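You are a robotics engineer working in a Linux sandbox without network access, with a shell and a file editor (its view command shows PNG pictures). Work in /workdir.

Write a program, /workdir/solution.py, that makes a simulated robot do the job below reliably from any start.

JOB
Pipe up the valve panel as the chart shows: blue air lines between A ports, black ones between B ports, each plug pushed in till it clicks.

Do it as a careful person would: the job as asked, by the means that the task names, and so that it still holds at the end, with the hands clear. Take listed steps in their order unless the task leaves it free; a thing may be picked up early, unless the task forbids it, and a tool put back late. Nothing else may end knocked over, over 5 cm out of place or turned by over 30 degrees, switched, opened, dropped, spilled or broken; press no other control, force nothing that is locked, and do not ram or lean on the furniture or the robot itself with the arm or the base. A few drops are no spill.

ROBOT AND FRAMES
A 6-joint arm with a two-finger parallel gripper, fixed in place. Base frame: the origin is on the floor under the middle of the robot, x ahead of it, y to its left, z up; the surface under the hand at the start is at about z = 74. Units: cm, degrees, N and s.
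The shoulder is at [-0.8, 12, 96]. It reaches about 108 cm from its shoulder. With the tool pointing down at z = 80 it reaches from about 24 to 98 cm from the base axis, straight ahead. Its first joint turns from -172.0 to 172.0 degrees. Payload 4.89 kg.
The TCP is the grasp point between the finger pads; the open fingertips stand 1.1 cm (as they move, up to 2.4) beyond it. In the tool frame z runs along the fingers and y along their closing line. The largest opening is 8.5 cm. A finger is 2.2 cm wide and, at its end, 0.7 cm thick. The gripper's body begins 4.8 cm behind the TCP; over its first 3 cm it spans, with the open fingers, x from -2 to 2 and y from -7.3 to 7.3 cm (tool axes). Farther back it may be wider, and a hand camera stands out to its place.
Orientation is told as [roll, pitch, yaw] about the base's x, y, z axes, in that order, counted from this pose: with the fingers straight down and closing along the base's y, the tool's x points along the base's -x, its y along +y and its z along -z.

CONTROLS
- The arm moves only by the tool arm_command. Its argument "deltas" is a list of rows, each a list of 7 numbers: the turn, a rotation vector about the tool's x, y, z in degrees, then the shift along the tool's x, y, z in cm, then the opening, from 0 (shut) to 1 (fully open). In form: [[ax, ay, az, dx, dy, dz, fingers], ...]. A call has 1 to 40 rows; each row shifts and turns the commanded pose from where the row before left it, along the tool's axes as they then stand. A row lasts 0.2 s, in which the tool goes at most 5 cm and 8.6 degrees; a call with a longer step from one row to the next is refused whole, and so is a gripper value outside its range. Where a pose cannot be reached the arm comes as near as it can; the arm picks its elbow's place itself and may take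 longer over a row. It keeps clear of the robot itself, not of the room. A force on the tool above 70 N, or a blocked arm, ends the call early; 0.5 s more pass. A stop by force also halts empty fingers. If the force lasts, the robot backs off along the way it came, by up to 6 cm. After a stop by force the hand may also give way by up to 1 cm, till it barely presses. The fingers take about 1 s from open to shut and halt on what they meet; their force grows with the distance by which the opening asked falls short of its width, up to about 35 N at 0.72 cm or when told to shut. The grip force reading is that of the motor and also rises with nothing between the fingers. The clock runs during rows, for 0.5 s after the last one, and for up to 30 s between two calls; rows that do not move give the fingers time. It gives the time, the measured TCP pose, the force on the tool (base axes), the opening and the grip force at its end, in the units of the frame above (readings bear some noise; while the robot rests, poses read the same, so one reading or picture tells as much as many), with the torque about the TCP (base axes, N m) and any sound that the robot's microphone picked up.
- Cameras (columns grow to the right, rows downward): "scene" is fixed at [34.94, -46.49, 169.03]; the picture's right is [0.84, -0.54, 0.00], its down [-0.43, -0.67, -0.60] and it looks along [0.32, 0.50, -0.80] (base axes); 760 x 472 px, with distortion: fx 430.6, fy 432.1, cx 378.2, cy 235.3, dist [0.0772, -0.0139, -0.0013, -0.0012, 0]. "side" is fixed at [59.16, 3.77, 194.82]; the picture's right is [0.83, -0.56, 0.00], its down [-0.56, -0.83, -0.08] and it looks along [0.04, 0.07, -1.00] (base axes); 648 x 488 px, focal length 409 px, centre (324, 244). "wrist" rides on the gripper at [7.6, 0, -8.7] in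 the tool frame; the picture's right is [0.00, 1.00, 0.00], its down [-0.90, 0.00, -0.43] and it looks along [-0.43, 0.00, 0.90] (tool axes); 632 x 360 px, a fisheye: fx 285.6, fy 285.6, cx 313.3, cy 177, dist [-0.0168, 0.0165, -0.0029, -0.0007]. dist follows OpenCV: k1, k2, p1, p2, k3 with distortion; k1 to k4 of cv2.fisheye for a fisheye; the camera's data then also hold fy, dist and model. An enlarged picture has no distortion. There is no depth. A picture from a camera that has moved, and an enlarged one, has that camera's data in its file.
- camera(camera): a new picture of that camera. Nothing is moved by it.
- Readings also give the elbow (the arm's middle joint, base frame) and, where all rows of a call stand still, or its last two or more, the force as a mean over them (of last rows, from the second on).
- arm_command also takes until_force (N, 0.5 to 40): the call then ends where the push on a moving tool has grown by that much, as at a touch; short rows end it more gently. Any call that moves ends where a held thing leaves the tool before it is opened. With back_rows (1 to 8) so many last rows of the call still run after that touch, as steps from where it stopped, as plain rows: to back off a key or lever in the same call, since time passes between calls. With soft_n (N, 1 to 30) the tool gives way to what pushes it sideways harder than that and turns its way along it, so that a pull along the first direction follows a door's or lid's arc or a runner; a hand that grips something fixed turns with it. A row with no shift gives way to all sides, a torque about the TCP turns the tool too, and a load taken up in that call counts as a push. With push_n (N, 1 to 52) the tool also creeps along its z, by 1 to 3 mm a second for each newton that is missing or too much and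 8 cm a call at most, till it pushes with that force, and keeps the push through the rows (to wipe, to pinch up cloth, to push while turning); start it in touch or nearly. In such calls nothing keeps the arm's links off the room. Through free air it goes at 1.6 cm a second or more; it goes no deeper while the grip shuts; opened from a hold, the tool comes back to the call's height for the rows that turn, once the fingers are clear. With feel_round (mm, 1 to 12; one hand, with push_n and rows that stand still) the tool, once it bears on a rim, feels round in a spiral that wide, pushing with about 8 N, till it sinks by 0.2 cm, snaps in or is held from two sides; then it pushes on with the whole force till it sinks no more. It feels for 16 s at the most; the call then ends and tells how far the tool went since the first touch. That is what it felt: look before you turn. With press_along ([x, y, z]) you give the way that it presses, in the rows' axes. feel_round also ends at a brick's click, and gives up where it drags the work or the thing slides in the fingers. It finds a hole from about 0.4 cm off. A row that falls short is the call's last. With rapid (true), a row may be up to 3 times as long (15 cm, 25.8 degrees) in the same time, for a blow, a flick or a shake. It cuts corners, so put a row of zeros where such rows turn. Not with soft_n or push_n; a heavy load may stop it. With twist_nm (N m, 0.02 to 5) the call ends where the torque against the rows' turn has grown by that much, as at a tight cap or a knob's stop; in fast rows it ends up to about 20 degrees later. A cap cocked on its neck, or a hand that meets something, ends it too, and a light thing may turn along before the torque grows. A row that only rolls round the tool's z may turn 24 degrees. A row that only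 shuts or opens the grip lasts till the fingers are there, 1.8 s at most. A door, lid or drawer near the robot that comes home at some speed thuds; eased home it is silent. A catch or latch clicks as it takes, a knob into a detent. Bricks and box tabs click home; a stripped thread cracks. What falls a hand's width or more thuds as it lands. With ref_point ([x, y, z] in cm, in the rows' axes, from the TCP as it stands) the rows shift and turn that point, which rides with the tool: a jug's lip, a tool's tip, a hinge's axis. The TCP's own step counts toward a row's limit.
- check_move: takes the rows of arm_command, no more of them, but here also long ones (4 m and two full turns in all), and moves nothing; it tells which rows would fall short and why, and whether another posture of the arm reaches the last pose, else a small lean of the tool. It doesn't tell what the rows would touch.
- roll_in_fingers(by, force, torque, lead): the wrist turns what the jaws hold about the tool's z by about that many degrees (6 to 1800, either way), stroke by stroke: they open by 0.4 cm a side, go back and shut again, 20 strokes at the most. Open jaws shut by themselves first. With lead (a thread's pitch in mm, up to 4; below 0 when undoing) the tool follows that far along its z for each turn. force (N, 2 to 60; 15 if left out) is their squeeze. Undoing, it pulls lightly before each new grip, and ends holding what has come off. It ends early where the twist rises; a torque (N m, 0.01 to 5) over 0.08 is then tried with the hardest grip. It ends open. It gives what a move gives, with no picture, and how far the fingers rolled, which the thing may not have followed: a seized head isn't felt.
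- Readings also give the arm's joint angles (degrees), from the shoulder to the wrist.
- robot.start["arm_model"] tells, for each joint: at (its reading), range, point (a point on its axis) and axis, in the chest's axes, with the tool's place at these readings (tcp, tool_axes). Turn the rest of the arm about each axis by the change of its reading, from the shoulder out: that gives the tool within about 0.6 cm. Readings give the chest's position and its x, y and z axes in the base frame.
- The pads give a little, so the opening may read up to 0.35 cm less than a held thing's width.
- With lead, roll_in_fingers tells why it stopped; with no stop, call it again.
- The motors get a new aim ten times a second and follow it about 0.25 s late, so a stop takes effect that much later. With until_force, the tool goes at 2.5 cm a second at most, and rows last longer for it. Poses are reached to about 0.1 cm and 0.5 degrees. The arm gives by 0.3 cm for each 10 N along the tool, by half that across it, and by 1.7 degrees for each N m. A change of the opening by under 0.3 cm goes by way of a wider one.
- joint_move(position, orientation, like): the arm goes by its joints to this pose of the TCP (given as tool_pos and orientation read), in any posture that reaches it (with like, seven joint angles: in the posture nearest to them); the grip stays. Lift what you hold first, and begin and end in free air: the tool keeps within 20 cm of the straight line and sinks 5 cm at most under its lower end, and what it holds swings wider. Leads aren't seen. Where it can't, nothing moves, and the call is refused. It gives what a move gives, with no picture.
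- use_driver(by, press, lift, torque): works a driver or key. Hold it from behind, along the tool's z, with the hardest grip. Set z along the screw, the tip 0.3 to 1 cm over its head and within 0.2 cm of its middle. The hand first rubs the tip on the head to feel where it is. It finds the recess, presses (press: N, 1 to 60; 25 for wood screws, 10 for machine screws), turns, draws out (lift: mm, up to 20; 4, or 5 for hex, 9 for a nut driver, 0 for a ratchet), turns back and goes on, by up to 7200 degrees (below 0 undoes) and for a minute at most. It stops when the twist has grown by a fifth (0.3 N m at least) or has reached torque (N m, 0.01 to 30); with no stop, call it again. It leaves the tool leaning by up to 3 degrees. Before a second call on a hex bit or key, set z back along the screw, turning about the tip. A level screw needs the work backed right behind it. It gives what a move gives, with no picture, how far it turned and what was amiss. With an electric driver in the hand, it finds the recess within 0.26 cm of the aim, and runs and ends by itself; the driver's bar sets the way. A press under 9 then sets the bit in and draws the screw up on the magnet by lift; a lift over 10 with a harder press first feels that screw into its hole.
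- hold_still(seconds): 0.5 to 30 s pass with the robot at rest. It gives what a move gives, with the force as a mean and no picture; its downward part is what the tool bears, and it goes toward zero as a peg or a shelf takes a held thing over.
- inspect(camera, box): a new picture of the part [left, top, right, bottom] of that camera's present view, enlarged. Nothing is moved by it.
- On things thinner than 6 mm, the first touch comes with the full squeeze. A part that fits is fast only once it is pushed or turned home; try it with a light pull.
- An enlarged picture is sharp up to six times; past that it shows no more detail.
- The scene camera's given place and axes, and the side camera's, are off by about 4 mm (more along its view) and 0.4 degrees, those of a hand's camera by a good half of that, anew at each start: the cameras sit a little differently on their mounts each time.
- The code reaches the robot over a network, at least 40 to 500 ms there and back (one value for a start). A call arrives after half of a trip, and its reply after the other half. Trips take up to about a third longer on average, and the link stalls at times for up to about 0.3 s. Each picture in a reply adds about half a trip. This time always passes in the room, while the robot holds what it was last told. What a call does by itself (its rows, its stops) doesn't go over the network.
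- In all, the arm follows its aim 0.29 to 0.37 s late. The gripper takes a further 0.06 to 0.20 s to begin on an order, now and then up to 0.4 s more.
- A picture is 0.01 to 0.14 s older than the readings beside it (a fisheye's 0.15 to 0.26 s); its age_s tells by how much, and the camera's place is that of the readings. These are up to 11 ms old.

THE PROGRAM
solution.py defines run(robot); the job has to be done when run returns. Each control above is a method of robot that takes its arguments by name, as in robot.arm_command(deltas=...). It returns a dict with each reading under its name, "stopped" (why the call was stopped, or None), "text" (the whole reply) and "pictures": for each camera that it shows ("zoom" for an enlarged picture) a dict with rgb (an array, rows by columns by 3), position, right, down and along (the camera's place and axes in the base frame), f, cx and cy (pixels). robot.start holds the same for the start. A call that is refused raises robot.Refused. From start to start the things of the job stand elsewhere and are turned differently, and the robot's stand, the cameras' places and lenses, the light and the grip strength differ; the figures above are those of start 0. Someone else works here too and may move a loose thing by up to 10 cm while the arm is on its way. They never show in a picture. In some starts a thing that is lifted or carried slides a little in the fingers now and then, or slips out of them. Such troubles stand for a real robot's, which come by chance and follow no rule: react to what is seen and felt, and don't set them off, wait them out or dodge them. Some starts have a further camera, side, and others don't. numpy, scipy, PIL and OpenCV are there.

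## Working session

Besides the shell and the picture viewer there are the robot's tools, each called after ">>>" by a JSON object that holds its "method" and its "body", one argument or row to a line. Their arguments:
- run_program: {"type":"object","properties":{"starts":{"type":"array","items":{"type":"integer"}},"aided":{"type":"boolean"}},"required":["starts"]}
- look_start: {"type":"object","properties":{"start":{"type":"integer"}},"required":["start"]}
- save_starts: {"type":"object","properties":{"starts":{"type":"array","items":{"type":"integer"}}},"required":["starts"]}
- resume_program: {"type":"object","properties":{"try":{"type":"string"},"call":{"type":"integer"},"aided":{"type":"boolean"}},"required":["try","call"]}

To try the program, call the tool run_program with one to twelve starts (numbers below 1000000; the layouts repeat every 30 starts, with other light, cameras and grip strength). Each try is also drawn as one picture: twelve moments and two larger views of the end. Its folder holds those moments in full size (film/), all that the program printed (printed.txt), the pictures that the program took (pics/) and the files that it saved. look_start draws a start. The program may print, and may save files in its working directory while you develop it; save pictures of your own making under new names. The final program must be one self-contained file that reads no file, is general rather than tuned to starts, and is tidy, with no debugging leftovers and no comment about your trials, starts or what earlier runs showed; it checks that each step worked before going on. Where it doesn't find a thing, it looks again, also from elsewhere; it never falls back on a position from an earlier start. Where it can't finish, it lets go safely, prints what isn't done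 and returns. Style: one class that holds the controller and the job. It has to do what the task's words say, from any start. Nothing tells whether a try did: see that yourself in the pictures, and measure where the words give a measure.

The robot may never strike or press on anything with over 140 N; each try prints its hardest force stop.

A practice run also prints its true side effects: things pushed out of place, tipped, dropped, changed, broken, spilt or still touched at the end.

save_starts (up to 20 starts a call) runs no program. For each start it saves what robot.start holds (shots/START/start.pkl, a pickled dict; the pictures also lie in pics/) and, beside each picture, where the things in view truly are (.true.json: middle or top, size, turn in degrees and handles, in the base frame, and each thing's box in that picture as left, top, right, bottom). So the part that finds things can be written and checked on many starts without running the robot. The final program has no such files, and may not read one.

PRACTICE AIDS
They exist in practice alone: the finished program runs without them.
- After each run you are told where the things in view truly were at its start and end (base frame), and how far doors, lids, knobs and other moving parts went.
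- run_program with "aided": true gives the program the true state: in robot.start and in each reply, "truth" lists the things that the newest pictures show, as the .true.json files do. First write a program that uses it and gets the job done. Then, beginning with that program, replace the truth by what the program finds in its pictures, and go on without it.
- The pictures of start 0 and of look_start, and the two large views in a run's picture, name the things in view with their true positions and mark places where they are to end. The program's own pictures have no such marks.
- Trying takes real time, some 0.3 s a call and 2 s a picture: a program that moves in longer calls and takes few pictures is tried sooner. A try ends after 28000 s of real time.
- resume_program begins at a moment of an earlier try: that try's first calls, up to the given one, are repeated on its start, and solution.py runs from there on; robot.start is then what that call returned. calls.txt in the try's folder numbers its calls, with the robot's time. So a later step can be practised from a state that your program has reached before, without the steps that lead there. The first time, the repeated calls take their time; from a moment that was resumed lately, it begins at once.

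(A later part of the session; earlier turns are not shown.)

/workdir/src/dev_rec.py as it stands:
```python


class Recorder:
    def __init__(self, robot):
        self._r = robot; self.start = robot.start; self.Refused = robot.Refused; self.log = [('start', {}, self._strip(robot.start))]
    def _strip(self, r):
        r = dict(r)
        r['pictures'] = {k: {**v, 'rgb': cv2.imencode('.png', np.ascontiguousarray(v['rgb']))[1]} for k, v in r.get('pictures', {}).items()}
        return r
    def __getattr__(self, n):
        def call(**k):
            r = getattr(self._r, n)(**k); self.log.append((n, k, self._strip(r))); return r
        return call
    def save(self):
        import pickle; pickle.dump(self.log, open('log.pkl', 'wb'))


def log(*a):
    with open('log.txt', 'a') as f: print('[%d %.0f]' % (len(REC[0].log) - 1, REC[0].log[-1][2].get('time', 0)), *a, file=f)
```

```bash
cd /workdir && ls && cat build.sh && wc -l src/*.py && cat src/a_head.py
```

```text
__pycache__
ba.py
build.sh
cam.py
lib.py
montage.py
pics
pics.py
replay.py
runs
shots
showlog.sh
solution.py
src
start0
t1.py
t10.py
t11.py
t12.py
t2.py
t3.py
t4.py
t5.py
t6.py
t7.py
t8.py
t9.py
tmp
cat src/a_head.py src/b_map.py src/c_find.py src/d_job.py src/dev_rec.py src/dev_run.py > solution.py; python3 -m py_compile solution.py
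  417 src/a_head.py
   57 src/b_map.py
   71 src/c_find.py
  193 src/d_job.py
   21 src/dev_probe.py
   19 src/dev_rec.py
   22 src/dev_run.py
   21 src/dev_survey.py
  821 total
"""Pipes up the valve panel: finds it, reads the chart, then plugs in line after line.

All planning is done in the panel's frame: the origin lies on the floor under the middle of the
row of ports, x points into the panel, y to the left and z up. Lengths are in cm, angles in degrees.
A hand pose is (x, y, z, yaw, pitch); at pitch 0 the fingers point down, below 0 they lean ahead.
"""
from types import SimpleNamespace

import cv2
import numpy as np
from scipy import ndimage
from scipy.optimize import least_squares
from scipy.spatial.transform import Rotation

BENCH = 74.0
FINGERS_DOWN = np.diag([-1.0, 1.0, -1.0])

# The panel: six blocks, each with an A port and, to its right, a B port.
PORT_Y = np.array([22.9, 19.1, 14.5, 10.7, 5.4, 1.6, -2.3, -6.1, -10.0, -13.8, -19.1, -22.9])
PORT_Z = BENCH + 3.55
LETTER_Z = BENCH + 5.17
PORTS = np.stack([0 * PORT_Y, PORT_Y, 0 * PORT_Y + PORT_Z], 1)

# What stands on the bench, as boxes (lowest corner, highest corner): base plate, blocks, solenoids,
# the leaning chart in steps, and the wall.
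FIXTURES = np.array(
    [[(0.0, -26.3, 0.0), (15.2, 26.3, 0.9)], [(0.0, -24.9, 0.0), (12.6, 24.9, 8.0)],
     [(1.1, -13.8, 0.0), (10.6, 5.5, 10.6)], [(17.5, -21.3, 0.0), (33.5, 21.3, 0.3)]]
    + [[(17.5 + 1.4 * i, -21.3, 0.0 if i == 0 else 6.5 + 3.5 * i), (20.5 + 1.4 * i, 21.3, 10.0 + 3.5 * i)]
       for i in range(8)]
    + [[(36.0, -90.0, 0.0), (60.0, 90.0, 120.0)]]) + (0.0, 0.0, BENCH)

UPPER_ARM, FOREARM, WRIST_SIDE, WRIST_LINK, HAND_LENGTH = 42.5, 39.2, 13.3, 10.0, 24.2
TIP_AHEAD = 2.4                              # of the TCP, with the fingers nearly shut
SURVEY_BOX = (180, 0, 450, 260)
BLUE, BLACK = 0, 1
HOSE_LENGTH = 39.3
PLUG_Z = BENCH + 0.6                         # its axis, when it lies on the bench
PLUG_HALF, PIN_LENGTH = 2.3, 1.2
GRIP_BEHIND = 0.7                            # the TCP behind the plug's middle
GRIP_Z = BENCH + 2.5
OPEN = 2.7
LEFT, RIGHT, FRONT = [(-13, 44), (15, 40)], [(-13, -44), (15, -40)], [(-16, 17), (-16, -17)]
HOLD_BOX = (250, 150, 380, 290)


def attitude(yaw, pitch=0.0):
    """The tool's axes (columns) for a hand pose."""
    return Rotation.from_euler("yz", [pitch, yaw], degrees=True).as_matrix() @ FINGERS_DOWN


def heading(angle):
    return np.array([np.cos(np.radians(angle)), np.sin(np.radians(angle))])


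def wrapped(angle):
    return (angle + 180.0) % 360.0 - 180.0


def project(view, points):
    """Pixels of points, in a fisheye or an enlarged (pinhole) picture."""
    q = (np.asarray(points, float) - view.eye) @ view.axes.T
    if view.dist is None:
        return q[..., :2] / np.maximum(q[..., 2:], 1e-6) * view.f + view.centre
    radius = np.linalg.norm(q[..., :2], axis=-1, keepdims=True) + 1e-9
    angle = np.arctan2(radius, q[..., 2:])
    bent = angle * np.polyval([*view.dist[::-1], 1.0], angle ** 2)
    return q[..., :2] * bent / radius * view.f + view.centre


def rays(view, pixels):
    """Unit directions of pixels."""
    flat = (np.asarray(pixels, float) - view.centre) / view.f
    radius = np.linalg.norm(flat, axis=-1, keepdims=True) + 1e-9
    angle = np.arctan(radius) if view.dist is None else radius
    if view.dist is not None:
        for _ in range(6):
            angle = radius / np.polyval([*view.dist[::-1], 1.0], angle ** 2)
    return np.concatenate([flat * np.sin(angle) / radius, np.cos(angle)], -1) @ view.axes


def on_plane(view, pixels, axis, value):
    """Where pixels lie if one coordinate is known."""
    ray = rays(view, pixels)
    return view.eye + ray * ((value - view.eye[axis]) / ray[..., axis])[..., None]


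def sample(view, points):
    """The picture's colours at a grid of points; 0 outside the picture."""
    pixels = project(view, points).astype(np.float32)
    return cv2.remap(view.rgb, pixels[..., 0], pixels[..., 1], cv2.INTER_LINEAR).astype(np.float32)


def grid(centre, across, down, width, height, step):
    """Points of a flat patch, in rows and columns."""
    u = np.linspace(-width / 2, width / 2, int(round(width / step)) + 1)
    v = np.linspace(-height / 2, height / 2, int(round(height / step)) + 1)
    return np.asarray(centre) + u[None, :, None] * np.asarray(across) + v[:, None, None] * np.asarray(down)


def blueness(rgb):
    """Above 0 for blue, below 0 for brass, whatever the brightness."""
    level = np.log(rgb.astype(np.float32) + 10.0)
    return level[..., 2] - (level[..., 0] + level[..., 1]) / 2


def ramp(value, zero, one):
    return np.clip((value - zero) / (one - zero), 0.0, 1.0)


def corners(box):
    return np.array([(x, y, z) for x in box[:, 0] for y in box[:, 1] for z in box[:, 2]])


def box_distance(points, boxes):
    """How far each point is from the nearest box; below 0 inside one."""
    beyond = np.maximum(boxes[:, 0] - points[..., None, :], points[..., None, :] - boxes[:, 1])
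    return (np.linalg.norm(np.maximum(beyond, 0), axis=-1) + np.minimum(beyond.max(-1), 0)).min(-1)


class Piper:
    def __init__(self, robot):
        self.robot = robot
        self.reading = robot.start
        self.origin = np.zeros(3)            # the panel's frame in the base frame
        self.turn = 0.0
        self.camera_error = np.zeros(6)      # shift and turn of the hand camera, in its own axes
        self.mount = None                    # the hand camera's given place and axes in the tool frame
        self.opening = 1.0
        self.aim = self.measured()           # the commanded position and axes
        self.yaw = 0.0                       # the commanded yaw, counted on past half turns
        self.heard = []

    # ---------------------------------------------------------------- frames and motion

    def frame(self):
        return Rotation.from_euler("z", self.turn, degrees=True).as_matrix()

    def set_frame(self, origin, turn):
        position, axes = self.frame() @ self.aim[0] + self.origin, self.frame() @ self.aim[1]
        self.yaw += wrapped(self.turn - turn)
        self.origin, self.turn = np.asarray(origin, float), turn
        self.aim = self.frame().T @ (position - self.origin), self.frame().T @ axes

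    def measured(self, reading=None):
        reading = reading or self.reading
        axes = Rotation.from_euler("xyz", reading["orientation"], degrees=True).as_matrix() @ FINGERS_DOWN
        return self.frame().T @ (np.array(reading["tool_pos"]) - self.origin), self.frame().T @ axes

    def pose(self):
        """The commanded pose as (x, y, z, yaw, pitch)."""
        position, axes = self.aim
        yaw = np.degrees(np.arctan2(-axes[0, 1], axes[1, 1]))
        pitch = np.degrees(np.arctan2(axes[2, 0], -axes[2, 2]))
        return np.array([*position, self.yaw + wrapped(yaw - self.yaw), pitch])

    def force(self):
        return self.frame().T @ np.array(self.reading.get("mean force", self.reading["force"]))

    def steps(self, poses, speed):
        """Rows that lead through poses, each with the commanded pose and yaw after it."""
        position, axes = self.aim
        last, steps = self.pose(), []
        for pose in np.array(poses, float):
            change = pose - last
            count = int(np.ceil(max(np.linalg.norm(change[:3]) / speed, np.linalg.norm(change[3:]) / 7.5, 1)))
            for between in np.linspace(last, pose, count + 1)[1:]:
                new_axes = attitude(*between[3:])
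                turn = Rotation.from_matrix(axes.T @ new_axes).as_rotvec(degrees=True)
                row = [*turn, *(axes.T @ (between[:3] - position)), self.opening]
                position, axes = between[:3], new_axes
                steps.append(([float(v) for v in row], (position, axes), between[3]))
            last = pose
        return steps

    def move(self, *poses, speed=4.5, rest=0, **options):
        """Goes through poses at speed cm a row, then rests some rows. False if it ended early."""
        steps = self.steps(poses, speed)
        steps += [([0.0] * 6 + [self.opening], *steps[-1][1:])] * rest
        for first in range(0, len(steps), 40):
            part = steps[first:first + 40]
            self.reading = self.robot.arm_command(deltas=[step[0] for step in part], **options)
            if self.reading.get("heard"):
                self.heard.append(self.reading["heard"])
            position, axes = self.measured()
            off = Rotation.from_matrix(part[-1][1][1].T @ axes).magnitude()
            if self.reading["stopped"] or np.linalg.norm(position - part[-1][1][0]) > 1.5 or off > 0.06:
                nearest = min(part, key=lambda step: np.linalg.norm(step[1][0] - position)
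                              + 10 * np.linalg.norm(step[1][1] - axes))
                straight = np.linalg.norm(nearest[1][1] - axes) < 0.04
                self.aim, self.yaw = (position, nearest[1][1] if straight else axes), nearest[2]
                return False
            self.aim, self.yaw = part[-1][1:]
        return True

    def arm_at(self, pose):
        """The arm for a hand pose: its stretch, shoulder angle, wrist roll and balls that cover its links."""
        hub = self.frame().T @ (np.r_[self.robot.start["arm_model"]["point"][0][:2], 0.0]
                                + self.robot.start["chest position"] - self.origin)
        axes = attitude(*pose[3:])
        outer = pose[:3] - HAND_LENGTH * axes[:, 2]
        radius = max(np.linalg.norm((outer - hub)[:2]), WRIST_SIDE + 0.1)
        bearing = np.degrees(np.arctan2(*(outer - hub)[1::-1]) - np.arcsin(WRIST_SIDE / radius))
        ahead, left = np.r_[heading(bearing), 0.0], np.r_[heading(bearing + 90), 0.0]
        link = np.cross(axes[:, 2], left)
        inner = outer - WRIST_LINK * link / np.linalg.norm(link)
        out, up = (inner - hub) @ ahead, (inner - hub)[2]
        stretch = np.hypot(out, up)
        spread = np.arccos(np.clip((UPPER_ARM ** 2 + stretch ** 2 - FOREARM ** 2) / (2 * UPPER_ARM * stretch), -1, 1))
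        shoulder = np.arctan2(out, up) - spread
        elbow = hub + UPPER_ARM * (np.sin(shoulder) * ahead + (0, 0, np.cos(shoulder)))
        balls = np.concatenate([np.linspace(pose[:3] - 14 * axes[:, 2], outer, 3), np.linspace(outer, inner, 3),
                                np.linspace(inner, inner - 15 * left, 4),
                                np.linspace(inner - WRIST_SIDE * left, elbow, 6)])
        return SimpleNamespace(stretch=stretch, shoulder=np.degrees(shoulder), roll=bearing - pose[3], balls=balls)

    def cramped(self, pose):
        arm = self.arm_at(np.asarray(pose, float))
        return arm.shoulder < -24 or arm.stretch < 19

    def clearance(self, pose, width=3.0):
        """The least gap between the fixtures and the hand or arm; below 0 also if out of reach."""
        pose = np.asarray(pose, float)
        arm = self.arm_at(pose)
        if arm.stretch > UPPER_ARM + FOREARM - 0.8 or self.cramped(pose):
            return -10.0
        half = width / 2
        hand = [(x, side * y, z, radius) for side in (-1, 1) for x, y, z, radius in (
            (-0.7, half + 0.4, 2.0, 0.45), (0.7, half + 0.4, 2.0, 0.45), (-0.3, half + 0.8, 0.7, 0.9),
            (0.3, half + 0.8, 0.7, 0.9), (0, half + 1.0, -1.5, 1.5), (0, half + 2.5, -2.8, 1.6),
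            (0, 5.2, -4.5, 1.9), (0, 2.0, -5.5, 2.1), (0, 5.2, -8.5, 1.9), (-4.2, 1.0, -9.0, 2.0))]
        hand = np.array(hand + [(0, 0, -10.5, 4.2), (8.0, 0, -9.5, 2.6), (-4.2, 0, -13.0, 2.6)])
        return min((box_distance(pose[:3] + hand[:, :3] @ attitude(*pose[3:]).T, FIXTURES) - hand[:, 3]).min(),
                   box_distance(arm.balls, FIXTURES).min() - 5.5)

    def eased(self, pose):
        """The pose, leant back and pushed out as far as it takes to keep the arm off its own stand."""
        pose = np.array(pose, float)
        for _ in range(30):
            if not self.cramped(pose):
                break
            pose += (0, 0, 0, 0, 3) if pose[4] < 24 and abs(pose[3]) < 50 else (1, 0, 0, 0, 0)
        return pose

    def travel(self, *poses, **options):
        """A move through free air, over the panel and round the chart."""
        path, last = [], self.pose()
        for pose in np.array(poses, float):
            count = int(np.linalg.norm(pose[:3] - last[:3]) // 8) + 1
            for between in np.linspace(last, pose, count + 1)[1:-1]:
                between = self.eased(between)
                for _ in range(20):
                    if self.cramped(between) or self.clearance(between, 8.5 * self.opening) > 1.5:
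                        break
                    between += (-1.5, 0, 1.0 * (between[2] < BENCH + 18), 0, 0)
                path.append(between)
            path.append(pose)
            last = pose
        return self.move(*path, **options)

    def grip(self, width):
        self.opening = float(width / 8.5)
        self.move(self.pose(), rest=1)

    # ---------------------------------------------------------------- the hand camera

    def view_of(self, picture, error=None):
        """A picture with its camera in the panel's frame, corrected for the error of its mount."""
        error = self.camera_error if error is None else error
        u, _, v = np.linalg.svd(np.array([picture["right"], picture["down"], picture["along"]], float))
        axes = u @ v @ self.frame()
        eye = self.frame().T @ (np.asarray(picture["position"]) - self.origin) + error[:3] @ axes
        return SimpleNamespace(
            rgb=np.ascontiguousarray(picture["rgb"]), picture=picture, eye=eye,
            axes=Rotation.from_rotvec(error[3:], degrees=True).as_matrix() @ axes,
            f=np.array([picture["f"], picture.get("fy", picture["f"])]),
            centre=np.array([picture["cx"], picture["cy"]]),
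            dist=np.array(picture["dist"]) if picture.get("model") == "fisheye" else None,
            reading=self.reading)

    def mount_of(self, view):
        """The camera's corrected place and axes in the tool frame."""
        position, axes = self.measured(view.reading)
        view = self.view_of(view.picture)
        return axes.T @ (view.eye - position), view.axes @ axes

    def look(self, box=None):
        if box is None:
            return self.view_of(self.robot.camera(camera="wrist")["pictures"]["wrist"])
        return self.view_of(self.robot.inspect(camera="wrist", box=list(box))["pictures"]["zoom"])

    def viewpoint(self, target, heights):
        """A pose in reach from which the survey box shows target, from as nearly above as may be."""
        options = []
        for height in heights:
            for back in np.arange(-12, 31, 3.0):
                for inward in (0, 5, 10):
                    eye = np.array([target[0] - back, target[1] - np.sign(target[1]) * inward, BENCH + height])
                    pitch = 16.0 - np.degrees(np.arctan2(back, height))
                    pose = np.r_[eye - attitude(0, pitch) @ self.mount[0], 0, pitch]
                    options.append((abs(back - 6) + 3 * inward + 2 * (heights[0] - height), pose))
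        options.sort(key=lambda option: option[0])
        return next((pose for _, pose in options if self.clearance(pose, 8.5) > 3), None)

    # ---------------------------------------------------------------- finding the panel

    @staticmethod
    def match_panel(view):
        """The panel's place and turn from its row of blue A labels and brass ports, or None."""
        tint = blueness(cv2.GaussianBlur(view.rgb, (0, 0), 0.7))
        tint -= ndimage.median_filter(tint[::3, ::3], 9).repeat(3, 0).repeat(3, 1)[:tint.shape[0], :tint.shape[1]]
        _, _, stats, centres = cv2.connectedComponentsWithStats(
            cv2.dilate((tint > 0.25).astype(np.uint8), np.ones((3, 3), np.uint8)))
        spots = on_plane(view, centres[1:][stats[1:, 4] < 500], 2, LETTER_Z)[:, :2]
        spots = spots[np.linalg.norm(spots - view.eye[:2], axis=1) < 90]
        labels, best = PORT_Y[::2], (0.0, None)
        for left in spots:
            for right in spots:
                span = np.linalg.norm(left - right)
                along = (left - right) / max(span, 1e-6)
                inward = np.array([along[1], -along[0]])
                if inward @ (left - view.eye[:2]) < 5:
                    continue
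                for i, j in zip(*np.nonzero(np.abs(labels[:, None] - labels - span) < 0.08 * span)):
                    scale = span / (labels[i] - labels[j])
                    middle = left - along * labels[i] * scale
                    ports = middle + PORT_Y[:, None] * along * scale
                    gaps = np.linalg.norm(ports[::2, None] - spots, axis=2).min(1)
                    if np.sum(gaps < 1.0) < 4:
                        continue
                    pixels = project(view, np.c_[ports, PORTS[:, 2]])
                    brass = ndimage.map_coordinates(ndimage.minimum_filter(tint, 5), pixels.T[::-1], order=1)
                    score = ramp(gaps, 1.5, 0.5).sum() + ramp(brass, -0.05, -0.15).sum() / 2
                    if score > best[0]:
                        best = score, (middle, np.degrees(np.arctan2(inward[1], inward[0])))
        return best

    def find_panel(self):
        """Looks round the bench until the panel shows, and takes its frame."""
        hub = np.array(self.robot.start["arm_model"]["point"][0][:2])
        self.move([*self.aim[0][:2], max(self.aim[0][2], 104.0), 0, 0])
        for pitch in (-15, -30):
            for bearing in (0, 35, -35, 65, -65):
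                self.move([*(hub + 40 * heading(bearing)), BENCH + 26, bearing, pitch], rest=2)
                score, found = self.match_panel(self.look())
                log('match', bearing, pitch, score, found)
                if score > 9.5:
                    self.set_frame([*found[0], 0.0], found[1])
                    return
        raise RuntimeError("the valve panel was not found")

    @staticmethod
    def find_port(view, index, reach):
        """The pixel of an empty port's middle, sought within reach of where it should be, or None."""
        step = 0.04
        offsets = grid((0, 0), (1, 0), (0, 1), 1.76, 1.76, step)
        hexagon = np.max([np.abs(offsets @ heading(a)) for a in (0, 60, 120)], 0)
        radius = np.linalg.norm(offsets, axis=-1)
        ring = (ramp(hexagon, 0.70, 0.66) * ramp(hexagon, 0.43, 0.47)).astype(np.float32)
        hole = ramp(radius, 0.37, 0.33).astype(np.float32)
        points = grid(PORTS[index], (0, -1, 0), (0, 0, -1), 1.76 + 2 * reach, 1.76 + 2 * reach, step)
        patch = sample(view, points)
        light = np.log(patch.mean(-1) + 10)
        fit = np.minimum(cv2.matchTemplate(-blueness(patch), ring, cv2.TM_CCOEFF_NORMED),
                         cv2.matchTemplate(-light, hole, cv2.TM_CCOEFF_NORMED))
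        row, column = np.unravel_index(np.argmax(fit), fit.shape)
        if fit[row, column] < 0.7:
            return None
        window = np.s_[row:row + len(hole), column:column + len(hole)]
        light, points = light[window], points[window]
        dark, pale = np.median(light[radius < 0.2]), np.median(light[(radius > 0.42) & (radius < 0.6)])
        weight = ramp(light, 0.3 * dark + 0.7 * pale, 0.7 * dark + 0.3 * pale) * (radius < 0.5)
        return project(view, np.tensordot(weight, points, 2) / weight.sum())

    def adjust(self, views, reach):
        """Fits the panel's frame and the camera's mount to the ports seen in views."""
        sights = []
        for view in views:
            view = self.view_of(view.picture)
            pixels = [self.find_port(view, index, reach) for index in range(len(PORTS))]
            seen = [index for index, pixel in enumerate(pixels) if pixel is not None]
            if seen:
                sights.append((view.picture, PORTS[seen], np.array([pixels[index] for index in seen])))
        if not sights:
            return 0, np.inf

        def misfit(values):
            turn = Rotation.from_euler("z", values[3], degrees=True).as_matrix()
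            parts = []
            for picture, ports, pixels in sights:
                view, ports = self.view_of(picture, values[4:]), ports @ turn.T + values[:3]
                distance = np.linalg.norm(ports - view.eye, axis=1, keepdims=True)
                parts.append(((project(view, ports) - pixels) / view.f * distance / 0.03).ravel())
            return np.concatenate(parts + [values[:3] / 3, values[4:7] / 0.25, values[7:] / 0.3])

        fit = least_squares(misfit, np.r_[np.zeros(4), self.camera_error], loss="soft_l1")
        self.camera_error = fit.x[4:]
        self.set_frame(self.origin + self.frame() @ fit.x[:3], self.turn + fit.x[3])
        return sum(len(sight[1]) for sight in sights), 0.03 * np.median(np.abs(fit.fun[:-9]))

    def calibrate(self):
        """Looks at the ports from several sides, to fix the panel and the camera's mount exactly."""
        views = []
        for y in (13, -13):
            self.move(self.eased([-12, y, BENCH + 16, 0, -28]), rest=2)
            views.append(self.look((190, 10, 440, 230)))
        self.adjust(views, 1.6)
        for pose in ([-9, -10, BENCH + 10, 35, -25], [-6, 0, BENCH + 9, 0, -45], [-9, 10, BENCH + 10, -35, -25],
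                     [-6, 3.5, BENCH + 7, 0, 0]):
            self.move(pose, rest=2)
            views.append(self.look((200, 70, 430, 300)))
        count, misfit = self.adjust(views, 0.6)
        mounts = [self.mount_of(view) for view in views]
        u, _, v = np.linalg.svd(np.mean([mount[1] for mount in mounts], 0))
        self.mount = np.mean([mount[0] for mount in mounts], 0), u @ v
        log('calib', count, misfit, self.origin, self.turn, self.camera_error)
        return count >= 18 and misfit < 0.04
```

```bash
cd /workdir && cat src/b_map.py src/c_find.py
```

```text
    # ---------------------------------------------------------------- mapping the bench

    def hidden(self, view):
        """The pixels in which the fixtures or the open fingers hide the bench."""
        mask = np.zeros(view.rgb.shape[:2], np.uint8)
        position, axes = self.measured(view.reading)
        half = view.reading["gripper_width"] / 2
        ahead = 1.2 + 1.3 * np.sqrt(max(1 - (half / 4.3) ** 2, 0))
        solids = [corners(box) for box in FIXTURES[:-1]]
        solids += [position + corners(np.array(box)) @ axes.T for side in (-1, 1) for box in (
            [(-1.3, side * (half - 0.2), -3.0), (1.3, side * (half + 1.9), ahead + 0.15)],
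            [(-2.1, side * (half - 1.5), -6.0), (2.1, side * 8.0, ahead - 3.4)])]
        for solid in solids:
            if ((solid - view.eye) @ view.axes[2]).min() > 0.5:
                outline = np.clip(project(view, solid), -3e4, 3e4).astype(np.int32)
                cv2.fillConvexPoly(mask, cv2.convexHull(outline), 1)
        return mask

    def colours(self, view, points, step):
        """Per point: how blue, black and brass it is against the bench, and whether it is in sight."""
        pixels = project(view, points).astype(np.float32)
        seen = cv2.remap(1 - self.hidden(view), pixels[..., 0], pixels[..., 1], cv2.INTER_NEAREST) > 0
        seen = ndimage.binary_erosion(seen, border_value=1)
        if seen.sum() < 400:
            return np.zeros(seen.shape + (4,), np.float32)
        level = np.log(sample(view, points) + 8.0)
        light, tint = level.mean(-1), level[..., 2] - level[..., :2].mean(-1)
        pale = seen & (light >= np.percentile(light[seen], 55))
        bench = seen & (light > np.median(light[pale]) - 0.4) & (np.abs(tint - np.median(tint[pale])) < 0.1)
        coarse = (level.shape[1] // 8, level.shape[0] // 8)
        blurred = [cv2.GaussianBlur(cv2.resize(layer.astype(np.float32), coarse, interpolation=cv2.INTER_AREA),
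                                    (0, 0), 0.2 / step) for layer in (bench, bench * light, bench * tint)]
        usual = [(total + 1e-3 * np.median(layer[pale])) / (blurred[0] + 1e-3)
                 for total, layer in zip(blurred[1:], (light, tint))]
        light, tint = (layer - cv2.resize(mean, layer.shape[::-1]) for layer, mean in zip((light, tint), usual))
        blue, brass = ramp(tint, 0.35, 0.7), ramp(tint, -0.2, -0.45)
        black = ramp(light, -0.4, -0.8) * ramp(tint, 0.5, 0.3) * (1 - brass)
        return np.dstack([blue, black, brass, np.ones_like(blue)]).astype(np.float32) * seen[..., None]

    def mosaic(self, views, low, high, step):
        """A plan of the bench between two corners; each point comes from the view most nearly above it."""
        x, y = np.arange(low[0], high[0], step), np.arange(low[1], high[1], step)
        points = np.dstack(np.broadcast_arrays(x[:, None], y[None, :], BENCH + 0.5))
        layers, slant = np.zeros(points.shape[:2] + (4,), np.float32), np.full(points.shape[:2], np.inf)
        for view in views:
            size = len(view.rgb)
            outline = on_plane(view, [(0, 0), (0, size), (size, 0), (size, size)], 2, BENCH + 0.5)[:, :2]
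            first, last = (np.maximum((edge - low) / step, 0).astype(int) for edge in (outline.min(0), outline.max(0)))
            window = np.s_[first[0]:last[0], first[1]:last[1]]
            if min(points[window].shape[:2]) < 16:
                continue
            colours = self.colours(view, points[window], step)
            away = np.linalg.norm(points[window][..., :2] - view.eye[:2], axis=-1)
            better = (colours[..., 3] > 0) & (away < slant[window])
            layers[window][better], slant[window][better] = colours[better], away[better]
        return SimpleNamespace(layers=layers, low=np.array(low, float), step=step)

    @staticmethod
    def read(plan, layer, points):
        return ndimage.map_coordinates(layer, np.moveaxis((points - plan.low) / plan.step, -1, 0), order=1)

    def plug_fit(self, plan, colour, places):
        """How well a plug of that colour fits at places (x, y, heading); 1 at best."""
        def mean(layer, along, across):
            a, b = (v.ravel() for v in np.meshgrid(along, across))
            cos, sin = heading(places[:, 2])[..., None]
            points = np.stack([a * cos - b * sin, a * sin + b * cos], -1) + places[:, None, :2]
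            return self.read(plan, layer, points).mean(1)

        own, brass = plan.layers[..., colour], plan.layers[..., 2]
        body = mean(own, np.linspace(-1.4, 1.0, 9), np.linspace(-0.5, 0.5, 5))
        flanks = mean(own, np.linspace(-1.4, 1.0, 7), (-0.95, -0.75, 0.75, 0.95))
        ends = mean(own, (-1.85, -1.65, 1.25, 1.45), (-0.55, -0.45, 0.45, 0.55))
        pin = mean(brass, np.linspace(1.3, 2.2, 5), (-0.18, 0.0, 0.18))
        beyond = mean(brass, np.linspace(2.0, 3.6, 5), (-1.0, -0.65, 0.65, 1.0))
        hose = mean(own, np.linspace(-3.3, -2.5, 3), (-0.1, 0.1))
        return 0.55 * body - 0.25 * flanks - 0.15 * ends + 0.35 * pin - 0.6 * beyond + 0.1 * hose

    def find_plugs(self, plan):
        """The loose plugs on a plan, the clearest first."""
        plugs = []
        for colour in (BLUE, BLACK):
            solid = ndimage.binary_closing(plan.layers[..., colour] > 0.5, iterations=int(round(0.1 / plan.step)))
            depth = cv2.distanceTransform(solid.astype(np.uint8), cv2.DIST_L2, 5) * plan.step
            pins = cv2.distanceTransform((plan.layers[..., 2] < 0.5).astype(np.uint8), cv2.DIST_L2, 5) * plan.step
            cores, count = ndimage.label((depth > 0.4) & (depth < 1.2) & (pins < 2.2))
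            for core in ndimage.center_of_mass(cores > 0, cores, range(1, count + 1)):
                place = np.r_[plan.low + plan.step * np.array(core), 0.0]
                for shifts, turns in ((np.linspace(-0.6, 0.6, 5), np.arange(0, 360, 12)),
                                      (np.linspace(-0.3, 0.3, 7), np.linspace(-9, 9, 7)),
                                      (np.linspace(-0.08, 0.08, 5), np.linspace(-3, 3, 7))):
                    places = place + np.stack(np.meshgrid(shifts, shifts, turns), -1).reshape(-1, 3)
                    fits = self.plug_fit(plan, colour, places)
                    place = places[np.argmax(fits)]
                if fits.max() > 0.55:
                    plugs.append(SimpleNamespace(colour=colour, at=place[:2], heading=wrapped(place[2]), fit=fits.max()))
        plugs.sort(key=lambda plug: -plug.fit)
        return [plug for i, plug in enumerate(plugs)
                if all(np.linalg.norm(plug.at - other.at) > 1.1 for other in plugs[:i])]

    def trace(self, plan, colour, start, ends):
        """Follows a line from start (x, y, heading); for each of ends the least cost of getting there, and the way."""
        blur = lambda layer: np.minimum(1.2 * cv2.GaussianBlur(layer, (0, 0), 0.1 / plan.step), 1)
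        own, other, seen = plan.layers[..., colour], plan.layers[..., 1 - colour], plan.layers[..., 3]
        likely = np.maximum.reduce([blur(own), 0.6 * blur(other), 0.6 * plan.layers[..., 2], 0.55 * (1 - seen)])
        turns = np.linspace(-28, 28, 15)
        shifts = np.linspace(-0.6, 0.6, 7)[:, None] * heading(start[2] + 90)
        states = np.array([(*(start[:2] + shift), start[2] + turn, 0.0) for shift in shifts for turn in (-12, 0, 12)])
        costs, ways = np.zeros(len(states)), states[:, None, :2]
        best = [(np.inf, None)] * len(ends)
        for length in np.arange(0.5, HOSE_LENGTH + 4, 0.5):
            angles = states[:, 2:3] + turns
            points = states[:, None, :2] + 0.5 * np.moveaxis(heading(angles), 0, -1)
            total = (costs[:, None] + 3 * (1 - self.read(plan, likely, points)) ** 2
                     + (turns / 30) ** 2 + ((turns - states[:, 3:]) / 20) ** 2).ravel()
            order = np.argsort(total)[:6000]
            states = np.dstack([points, angles, np.broadcast_to(turns, angles.shape)]).reshape(-1, 4)[order]
            cells = np.round(states[:, :3] / (0.25, 0.25, 8.0)) @ (1e6, 1e3, 1.0)
            keep = np.sort(np.unique(cells, return_index=True)[1])[:1200]
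            states, costs = states[keep], total[order[keep]]
            ways = np.concatenate([ways[order[keep] // len(turns)], states[:, None, :2]], 1)
            for i, end in enumerate(ends):
                final = (costs + np.sum((states[:, :2] - end[:2]) ** 2, 1) / 0.5 ** 2
                         + (wrapped(states[:, 2] - end[2] - 180) / 20) ** 2 + (length - HOSE_LENGTH) ** 2)
                if final.min() < best[i][0]:
                    best[i] = final.min(), ways[np.argmin(final)]
        return best
```

```bash
cd /workdir && cat src/d_job.py src/dev_rec.py src/dev_run.py
```

```text
    # ---------------------------------------------------------------- picking a plug

    def survey(self, spots):
        """A fresh plan of the bench round spots, with the plugs on it."""
        self.opening = 1.0
        views = []
        for spot in sorted(spots, key=lambda spot: np.linalg.norm(self.pose()[:2] - spot)):
            pose = self.viewpoint(spot, (42, 38, 34))
            if pose is not None and self.travel(pose, rest=2):
                views.append(self.look(SURVEY_BOX))
        plan = self.mosaic(views, (-36, -68), (36, 68), 0.08)
        plan.plugs = self.find_plugs(plan)
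        dump('plan', plan)
        return plan

    def reachable_yaw(self, pose):
        """The pose with its yaw counted so that the wrist can roll to it."""
        pose = np.array(pose, float)
        roll = self.arm_at(pose).roll
        pose[3] += roll - np.clip(wrapped(roll), -170, 170)
        return pose

    def grasp_pose(self, plug, height=GRIP_Z):
        return self.reachable_yaw([*(plug.at - GRIP_BEHIND * heading(plug.heading)), height, plug.heading, 0])

    def clutter(self, plan, plug):
        """How much of the fingers' way to a plug is taken by hoses and by other plugs, 0 to 1 each."""
        ahead, left = heading(plug.heading), heading(plug.heading + 90)
        points = np.concatenate([grid(plug.at - GRIP_BEHIND * ahead + side * 1.6 * left, ahead, left, 2.4, 1.2, 0.1)
                                 for side in (-1, 1)]).reshape(-1, 2)
        hoses = self.read(plan, plan.layers[..., :2].max(-1), points).mean()
        taken = np.zeros(len(points), bool)
        for other in plan.plugs:
            if other is not plug:
                offsets = points - other.at
                taken |= ((np.abs(offsets @ heading(other.heading)) < PLUG_HALF + 0.2)
                          & (np.abs(offsets @ heading(other.heading + 90)) < 0.9))
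        return hoses, taken.mean()

    def close_look(self, plug):
        """The plug as it lies now, seen from close above, with the plan of that view; or None."""
        grasp = self.grasp_pose(plug)
        for rise, ahead in ((12, 6), (12, 3), (12, 0), (16, 0), (16, -4)):
            pose = grasp + (*(ahead * heading(plug.heading)), rise, 0, 0)
            if self.clearance(pose) > 1.5:
                break
        self.opening = OPEN / 8.5
        self.travel(pose + (0, 0, 6, 0, 0), pose, rest=2)
        view = self.look((200, 0, 430, 200))
        plan = self.mosaic([view], plug.at - 12, plug.at + 12, 0.04)
        plan.plugs = self.find_plugs(plan)
        dump('close', plan)
        same = [other for other in plan.plugs if other.colour == plug.colour
                and np.linalg.norm(other.at - plug.at) < 1.5 and abs(wrapped(other.heading - plug.heading)) < 25]
        return (same[0], plan) if same else (None, plan)

    def settle(self, pose, within=0.06):
        """Goes to a pose and corrects what the arm falls short by."""
        pose = np.asarray(pose, float)
        if not self.move(pose, speed=2.0, rest=1):
            return False
        for _ in range(3):
            error = pose[:3] - self.measured()[0]
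            if np.abs(error).max() < within:
                break
            self.move(self.pose() + (*(0.6 * error), 0, 0), rest=1)
        return True

    def pick(self, plug):
        """Grips a plug where it lies. False if it is no longer there or was not caught."""
        plug, plan = self.close_look(plug)
        if plug is None:
            log('gone')
            return False
        hoses, plugs = self.clutter(plan, plug)
        grasp = self.grasp_pose(plug, GRIP_Z + 0.25 * (hoses > 0.02))
        log('pick', plug, hoses, plugs, grasp)
        self.move(grasp + (0, 0, 4, 0, 0), grasp + (0, 0, 1.6, 0, 0), speed=3.0, rest=1)
        if self.move(grasp, speed=0.4, until_force=5):
            self.settle(grasp, 0.1)
        self.grip(0)
        log('  shut', self.reading['gripper_width'], self.measured()[0], self.force())
        if not 1.0 < self.reading["gripper_width"] < 1.6:
            self.let_go()
            return False
        position, axes = self.measured()
        self.tip = axes.T @ (np.r_[plug.at + PLUG_HALF * heading(plug.heading), PLUG_Z] - position) * (1, 0, 1)
        self.look(HOLD_BOX)
        return True

    def let_go(self):
        self.grip(OPEN)
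        self.move(self.pose() + (0, 0, 10, 0, 0), speed=3.0)

    def holding(self):
        return self.reading["gripper_width"] > 0.8

    # ---------------------------------------------------------------- plugging in

    def lay_out(self, port, side):
        """Lifts the held line clear of the others and lays its free end down in front of the panel."""
        x, y, _, yaw, _ = self.pose()
        out = side * max(side * y, 33)
        spot = PORT_Y[port] + side * 27
        self.travel([x, y, BENCH + 10, yaw, 0], [min(x, 4), out, BENCH + 26, yaw / 2, 0], speed=3.0)
        top = np.array([min(x, 4), out, BENCH + 48, 0, 0])
        while self.clearance(top) < 2 and top[0] > -18:
            top += (-2, -side * 0.5, 0, 0, 0)
        self.travel(top, speed=3.0)
        log('  top', top, self.measured()[0], self.reading['gripper_width'])
        self.robot.camera(camera='scene')
        self.travel(self.eased([-18, spot, BENCH + 48, 0, 0]), speed=3.0, rest=4)
        self.robot.camera(camera='scene')
        self.travel(self.eased([-18, spot, BENCH + 43, 0, 0]), self.eased([-17, spot - side * 22, BENCH + 20, 0, 0]), speed=2.5)
        return self.holding()

    def insert(self, port):
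        """Pushes the held plug into a port till it clicks, and lets go."""
        seat = np.r_[PORTS[port] + (PIN_LENGTH, 0, 0) - FINGERS_DOWN @ self.tip, 0, 0]
        here = self.pose()
        self.travel([*here[:2], max(here[2], BENCH + 12), *here[3:]], seat + (-4, 0, 7, 0, 0), speed=3.0)
        self.move(seat + (-3, 0, 0, 0, 0), speed=2.0, rest=2)
        if not self.holding():
            return False
        self.look(HOLD_BOX)
        self.settle(seat + (-PIN_LENGTH - 0.4, 0, 0, 0, 0))
        log('  pre', port, seat, self.measured()[0], self.reading['gripper_width'])
        self.look(HOLD_BOX)
        self.heard = []
        self.move(self.pose() + (PIN_LENGTH + 1.1, 0, 0, 0, 0), speed=0.15, until_force=18)
        log('  push', self.heard, self.measured()[0], self.force(), self.reading['stopped'] is not None)
        if "snap" not in " ".join(self.heard):
            self.look(HOLD_BOX)
            self.move(self.pose(), rest=3, push_n=18, press_along=[-1, 0, 0], feel_round=4)
            log('  feel', self.heard, self.measured()[0], self.force(), self.reading['text'][-300:])
            self.look(HOLD_BOX)
        self.aim = self.measured()[0], self.aim[1]
        self.move(self.pose() - (0.3, 0, 0, 0, 0), rest=3)
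        log('  pull', self.measured()[0], self.force())
        self.move(self.pose() + (0.25, 0, 0, 0, 0))
        self.let_go()
        return "snap" in " ".join(self.heard)

    def ends(self, plugs):
        return [np.r_[plug.at - PLUG_HALF * heading(plug.heading), plug.heading + 180] for plug in plugs]

    def choose(self, plan):
        """The plug that is easiest to take, of a line that lies on top; or None."""
        options = []
        for plug in plan.plugs:
            room = self.clearance(self.grasp_pose(plug))
            if room < 0.4:
                log('   no room', plug, room)
                continue
            hoses, plugs = self.clutter(plan, plug)
            others = [other for other in plan.plugs if other is not plug and other.colour == plug.colour]
            cost, way = min(self.trace(plan, plug.colour, self.ends([plug])[0], self.ends(others)),
                            key=lambda found: found[0], default=(np.inf, None))
            covered = np.sum(self.read(plan, plan.layers[..., 1 - plug.colour], way) > 0.6) if cost < 30 else 3
            options.append((covered + 20 * hoses + 100 * plugs + 5 * (1 - plug.fit) + 2 * ramp(room, 3, 0) + plug.at[0] / 20, plug))
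        log('options', [(round(o[0], 1), o[1].colour, o[1].at) for o in options])
        return min(options, key=lambda option: option[0], default=(0, None))[1]

    def mate(self, port):
        """The loose plug of the line that sits in a port, or None."""
        for spots in (FRONT, FRONT + LEFT + RIGHT):
            plan = self.survey(spots)
            plugs = [plug for plug in plan.plugs if plug.colour == port % 2]
            costs = [found[0] for found in self.trace(plan, port % 2, np.array([-3.5, PORT_Y[port], 180.0]), self.ends(plugs))]
            log('mate', port, plugs, costs)
            if plugs and min(costs) < 60:
                return plugs[np.argmin(costs)]

    def pipe(self, pairs):
        for side, spots in ((1, LEFT), (-1, RIGHT)):
            for _ in range(6):
                plug = self.choose(self.survey(spots))
                if plug is None:
                    break
                if not self.pick(plug):
                    continue
                pair = max((pair for pair in pairs if pair[0] % 2 == plug.colour), key=lambda pair: side * PORT_Y[list(pair)].mean())
                first, second = sorted(pair, key=lambda port: side * PORT_Y[port])
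                if not (self.lay_out(first, side) and self.insert(first)):
                    self.let_go()
                    continue
                pairs.remove(pair)
                for _ in range(3):
                    plug = self.mate(first)
                    if plug is not None and self.pick(plug) and self.insert(second):
                        break
        self.survey(FRONT)


class Recorder:
    def __init__(self, robot):
        self._r = robot; self.start = robot.start; self.Refused = robot.Refused; self.log = [('start', {}, self._strip(robot.start))]
    def _strip(self, r):
        r = dict(r)
        r['pictures'] = {k: {**v, 'rgb': cv2.imencode('.png', np.ascontiguousarray(v['rgb']))[1]} for k, v in r.get('pictures', {}).items()}
        return r
    def __getattr__(self, n):
        def call(**k):
            r = getattr(self._r, n)(**k); self.log.append((n, k, self._strip(r))); return r
        return call
    def save(self):
        import pickle; pickle.dump(self.log, open('log.pkl', 'wb'))


def log(*a):
    with open('log.txt', 'a') as f: print('[%d %.0f]' % (len(REC[0].log) - 1, REC[0].log[-1][2].get('time', 0)), *a, file=f)


def dump(name, plan):
    L = plan.layers; im = np.full(L.shape[:2] + (3,), 235., np.float32) * np.where(L[..., 3:] > 0, 1, 0.6)
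    for k, c in enumerate([(255, 80, 0), (0, 0, 0), (0, 150, 255)]): im = im * (1 - L[..., k:k + 1]) + L[..., k:k + 1] * np.array(c)
    im = im.astype(np.uint8)
    px = lambda p: tuple(np.round((np.array(p) - plan.low) / plan.step)[::-1].astype(int).tolist())
    for q in plan.plugs: cv2.line(im, px(q.at - 2.3 * heading(q.heading)), px(q.at + 2.3 * heading(q.heading)), (0, 200, 0), 2)
    cv2.imwrite('%s_%04d.png' % (name, len(REC[0].log) - 1), im[::-1, ::-1])


REC = []
def run(robot):
    np.set_printoptions(precision=2, suppress=True, linewidth=200)
    rec = Recorder(robot); REC[:] = [rec]
    try:
        p = Piper(rec)
        p.find_panel(); p.calibrate()
        p.travel([-2, 0, 106, 0, -42], rest=2); p.look((170, 50, 460, 300))
        p.pipe([(0, 4), (1, 5), (6, 10), (7, 11), (2, 8), (3, 9)])
    finally:
        rec.save()
```

```bash
cd /workdir && cat replay.py t6.py t7.py t10.py showlog.sh pics.py; ls runs | tr '\n' ' '; ls shots | tr '\n' ' '
```

```text
import pickle, cv2, numpy as np, importlib.util, sys, types
np.set_printoptions(precision=2, suppress=True, linewidth=170)
def unstrip(r):
    r=dict(r); r['pictures']={k:{**v,'rgb':cv2.imdecode(v['rgb'],1)} for k,v in r['pictures'].items()}; return r
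def loadlog(d): return pickle.load(open(f'runs/{d}/log.pkl','rb'))
def core(*files, quiet=False):
    m=types.ModuleType('core'); src=''.join(open(f).read() for f in files); open('tmp/core_tmp.py','w').write(src)
    exec(compile(src,'tmp/core_tmp.py','exec'),m.__dict__); m.log=(lambda *a:None) if quiet else print; return m
class Fake:
    Refused=type('Refused',(Exception,),{})
    def __init__(s,d): s.log=loadlog(d); s.start=unstrip(s.log[0][2]); s.i=1
    def __getattr__(s,n):
        def call(**k):
            name,kk,r=s.log[s.i]; assert name==n,(s.i,name,n); s.i+=1; return unstrip(r)
        return call
from replay import *
from montage import montage
import time,os
m=core('src/a_head.py','src/b_map.py',quiet=True)
def setup(d):
    fn=f'tmp/sv_{d}.pkl'
    if os.path.exists(fn):
        st=pickle.load(open(fn,'rb')); p=m.Piper.__new__(m.Piper); p.__dict__.update(st[0]); p.robot=types.SimpleNamespace(start=st[2]); return p,st[1]
    f=Fake(d); p=m.Piper(f); p.find_panel(); p.calibrate()
    V=[]
    for n,k,r in f.log[f.i:]:
        if n=='arm_command': p.reading=r
        elif n=='inspect': V.append(p.view_of(unstrip(r)['pictures']['zoom']))
    st=dict(p.__dict__); del st['robot']; pickle.dump((st,V,f.start),open(fn,'wb'))
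    return p,V
def draw(M):
    L=M.layers; im=np.full(L.shape[:2]+(3,),235.,np.float32)*np.where(L[...,3:]>0,1,0.6)
    for k,c in enumerate([(255,80,0),(0,0,0),(0,150,255)]): im=im*(1-L[...,k:k+1])+L[...,k:k+1]*np.array(c)
    return im.astype(np.uint8)
if __name__=='__main__':
    ims=[]
    for d in (1,4,7,11,16,22,26,21):
        p,V=setup(f'010_start{d}'); t=time.time()
        M=p.mosaic(V[1:],(-36,-68),(36,68),0.08); print(time.time()-t)
        ims.append(draw(M)[::-1,::-1].copy())
    montage(ims,'tmp/m.png',2,0.56)
from replay import *
from montage import montage
import time,os
import t6
m=core('src/a_head.py','src/b_map.py','src/c_find.py',quiet=True)
def px(M,p): return tuple(np.round((np.array(p)-M.low)/M.step)[::-1].astype(int).tolist())
ims=[]
for d in (1,4,7,11,16,22,26,21):
    p,V=t6.setup(f'010_start{d}'); p.__class__=m.Piper
    M=p.mosaic(V[1:],(-36,-68),(36,68),0.08); t=time.time()
    P=p.find_plugs(M); t1=time.time()
    im=t6.draw(M)
    print(d,len(P),np.array([q.fit for q in P]))
    ends=[np.r_[q.at-2.3*m.heading(q.heading),q.heading+180] for q in P]
    for i,q in enumerate(P):
        cv2.line(im,px(M,q.at-2.3*m.heading(q.heading)),px(M,q.at+2.3*m.heading(q.heading)),(0,200,0),2)
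        J=[j for j,o in enumerate(P) if o.colour==q.colour and j!=i]
        R=p.trace(M,q.colour,ends[i],[ends[j] for j in J])
        c=np.array([r[0] for r in R]); k=np.argmin(c)
        if c[k]>12 or np.sort(c)[1]<c[k]+8: print("  ",i,q.colour,q.at,round(q.heading),"->",J[k],np.sort(c)[:2],(len(R[k][1])-1)/2)
        if c[k]<60: cv2.polylines(im,[np.array([px(M,w) for w in R[k][1]])],False,(0,0,255),1)
    print('t',t1-t,time.time()-t1)
    ims.append(im[::-1,::-1].copy())
montage(ims,'tmp/m.png',2,0.56)
from replay import *
from montage import montage
import t6
m=t6.m
foot=np.array([17.7,0,80.6]); up=np.array([11.1,0,27.8]); up/=np.linalg.norm(up)
ims=[]
for d in (1,4,7,11,16,22,26,21):
    p,V=t6.setup(f'010_start{d}')
    for v in (V[0],):
        pts=m.grid(foot+up*13,(0,-1,0),-up,70,44,0.1); im=m.sample(v,pts)
        b=(m.blueness(cv2.GaussianBlur(im,(0,0),1))>0.5).astype(np.uint8)
        n,lab,st,ce=cv2.connectedComponentsWithStats(b)
        print(d,[(round(35-s[0]/10,1),round(35-(s[0]+s[2])/10,1),round(35-c[1]/10,2)) for s,c in zip(st[1:],ce[1:]) if s[2]>50])
        ims.append(im.astype(np.uint8)[...,::-1].copy())
montage(ims,'tmp/m.png',3,0.9)
sed 's/namespace//g; s/array//g; s/np.float64//g; s/np.float32//g; s/colour=//g; s/heading=//g; s/at=//g; s/fit=//g; s/[()]//g; s/  */ /g' runs/$1/log.txt | sed -E 's/([0-9]\.[0-9]{2})[0-9]+/\1/g' | cut -c1-${2:-170}
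import sys
from replay import *
from montage import montage
# usage: pics.py run out cols scale idx...
L=loadlog(sys.argv[1]); ims=[];labs=[]
for a in sys.argv[5:]:
    i=int(a); r=unstrip(L[i][2])
    for k,v in r['pictures'].items(): ims.append(v['rgb'][...,::-1].copy()); labs.append(f'{i} {k}')
montage(ims,sys.argv[2],int(sys.argv[3]),float(sys.argv[4]),labs)
003_start0 004_start0 005_start0 006_start0 007_start0 008_start0 009_start1 009_start21 009_start6 010_start1 010_start11 010_start16 010_start21 010_start22 010_start26 010_start4 010_start7 011_start11 011_start16 011_start4 012_start11 012_start4 012_start6 0 1 10 11 12 13 14 15 16 17 18 19 2 20 21 22 23 24 25 26 27 28 29 3 4 5 6 7 8 9 
```

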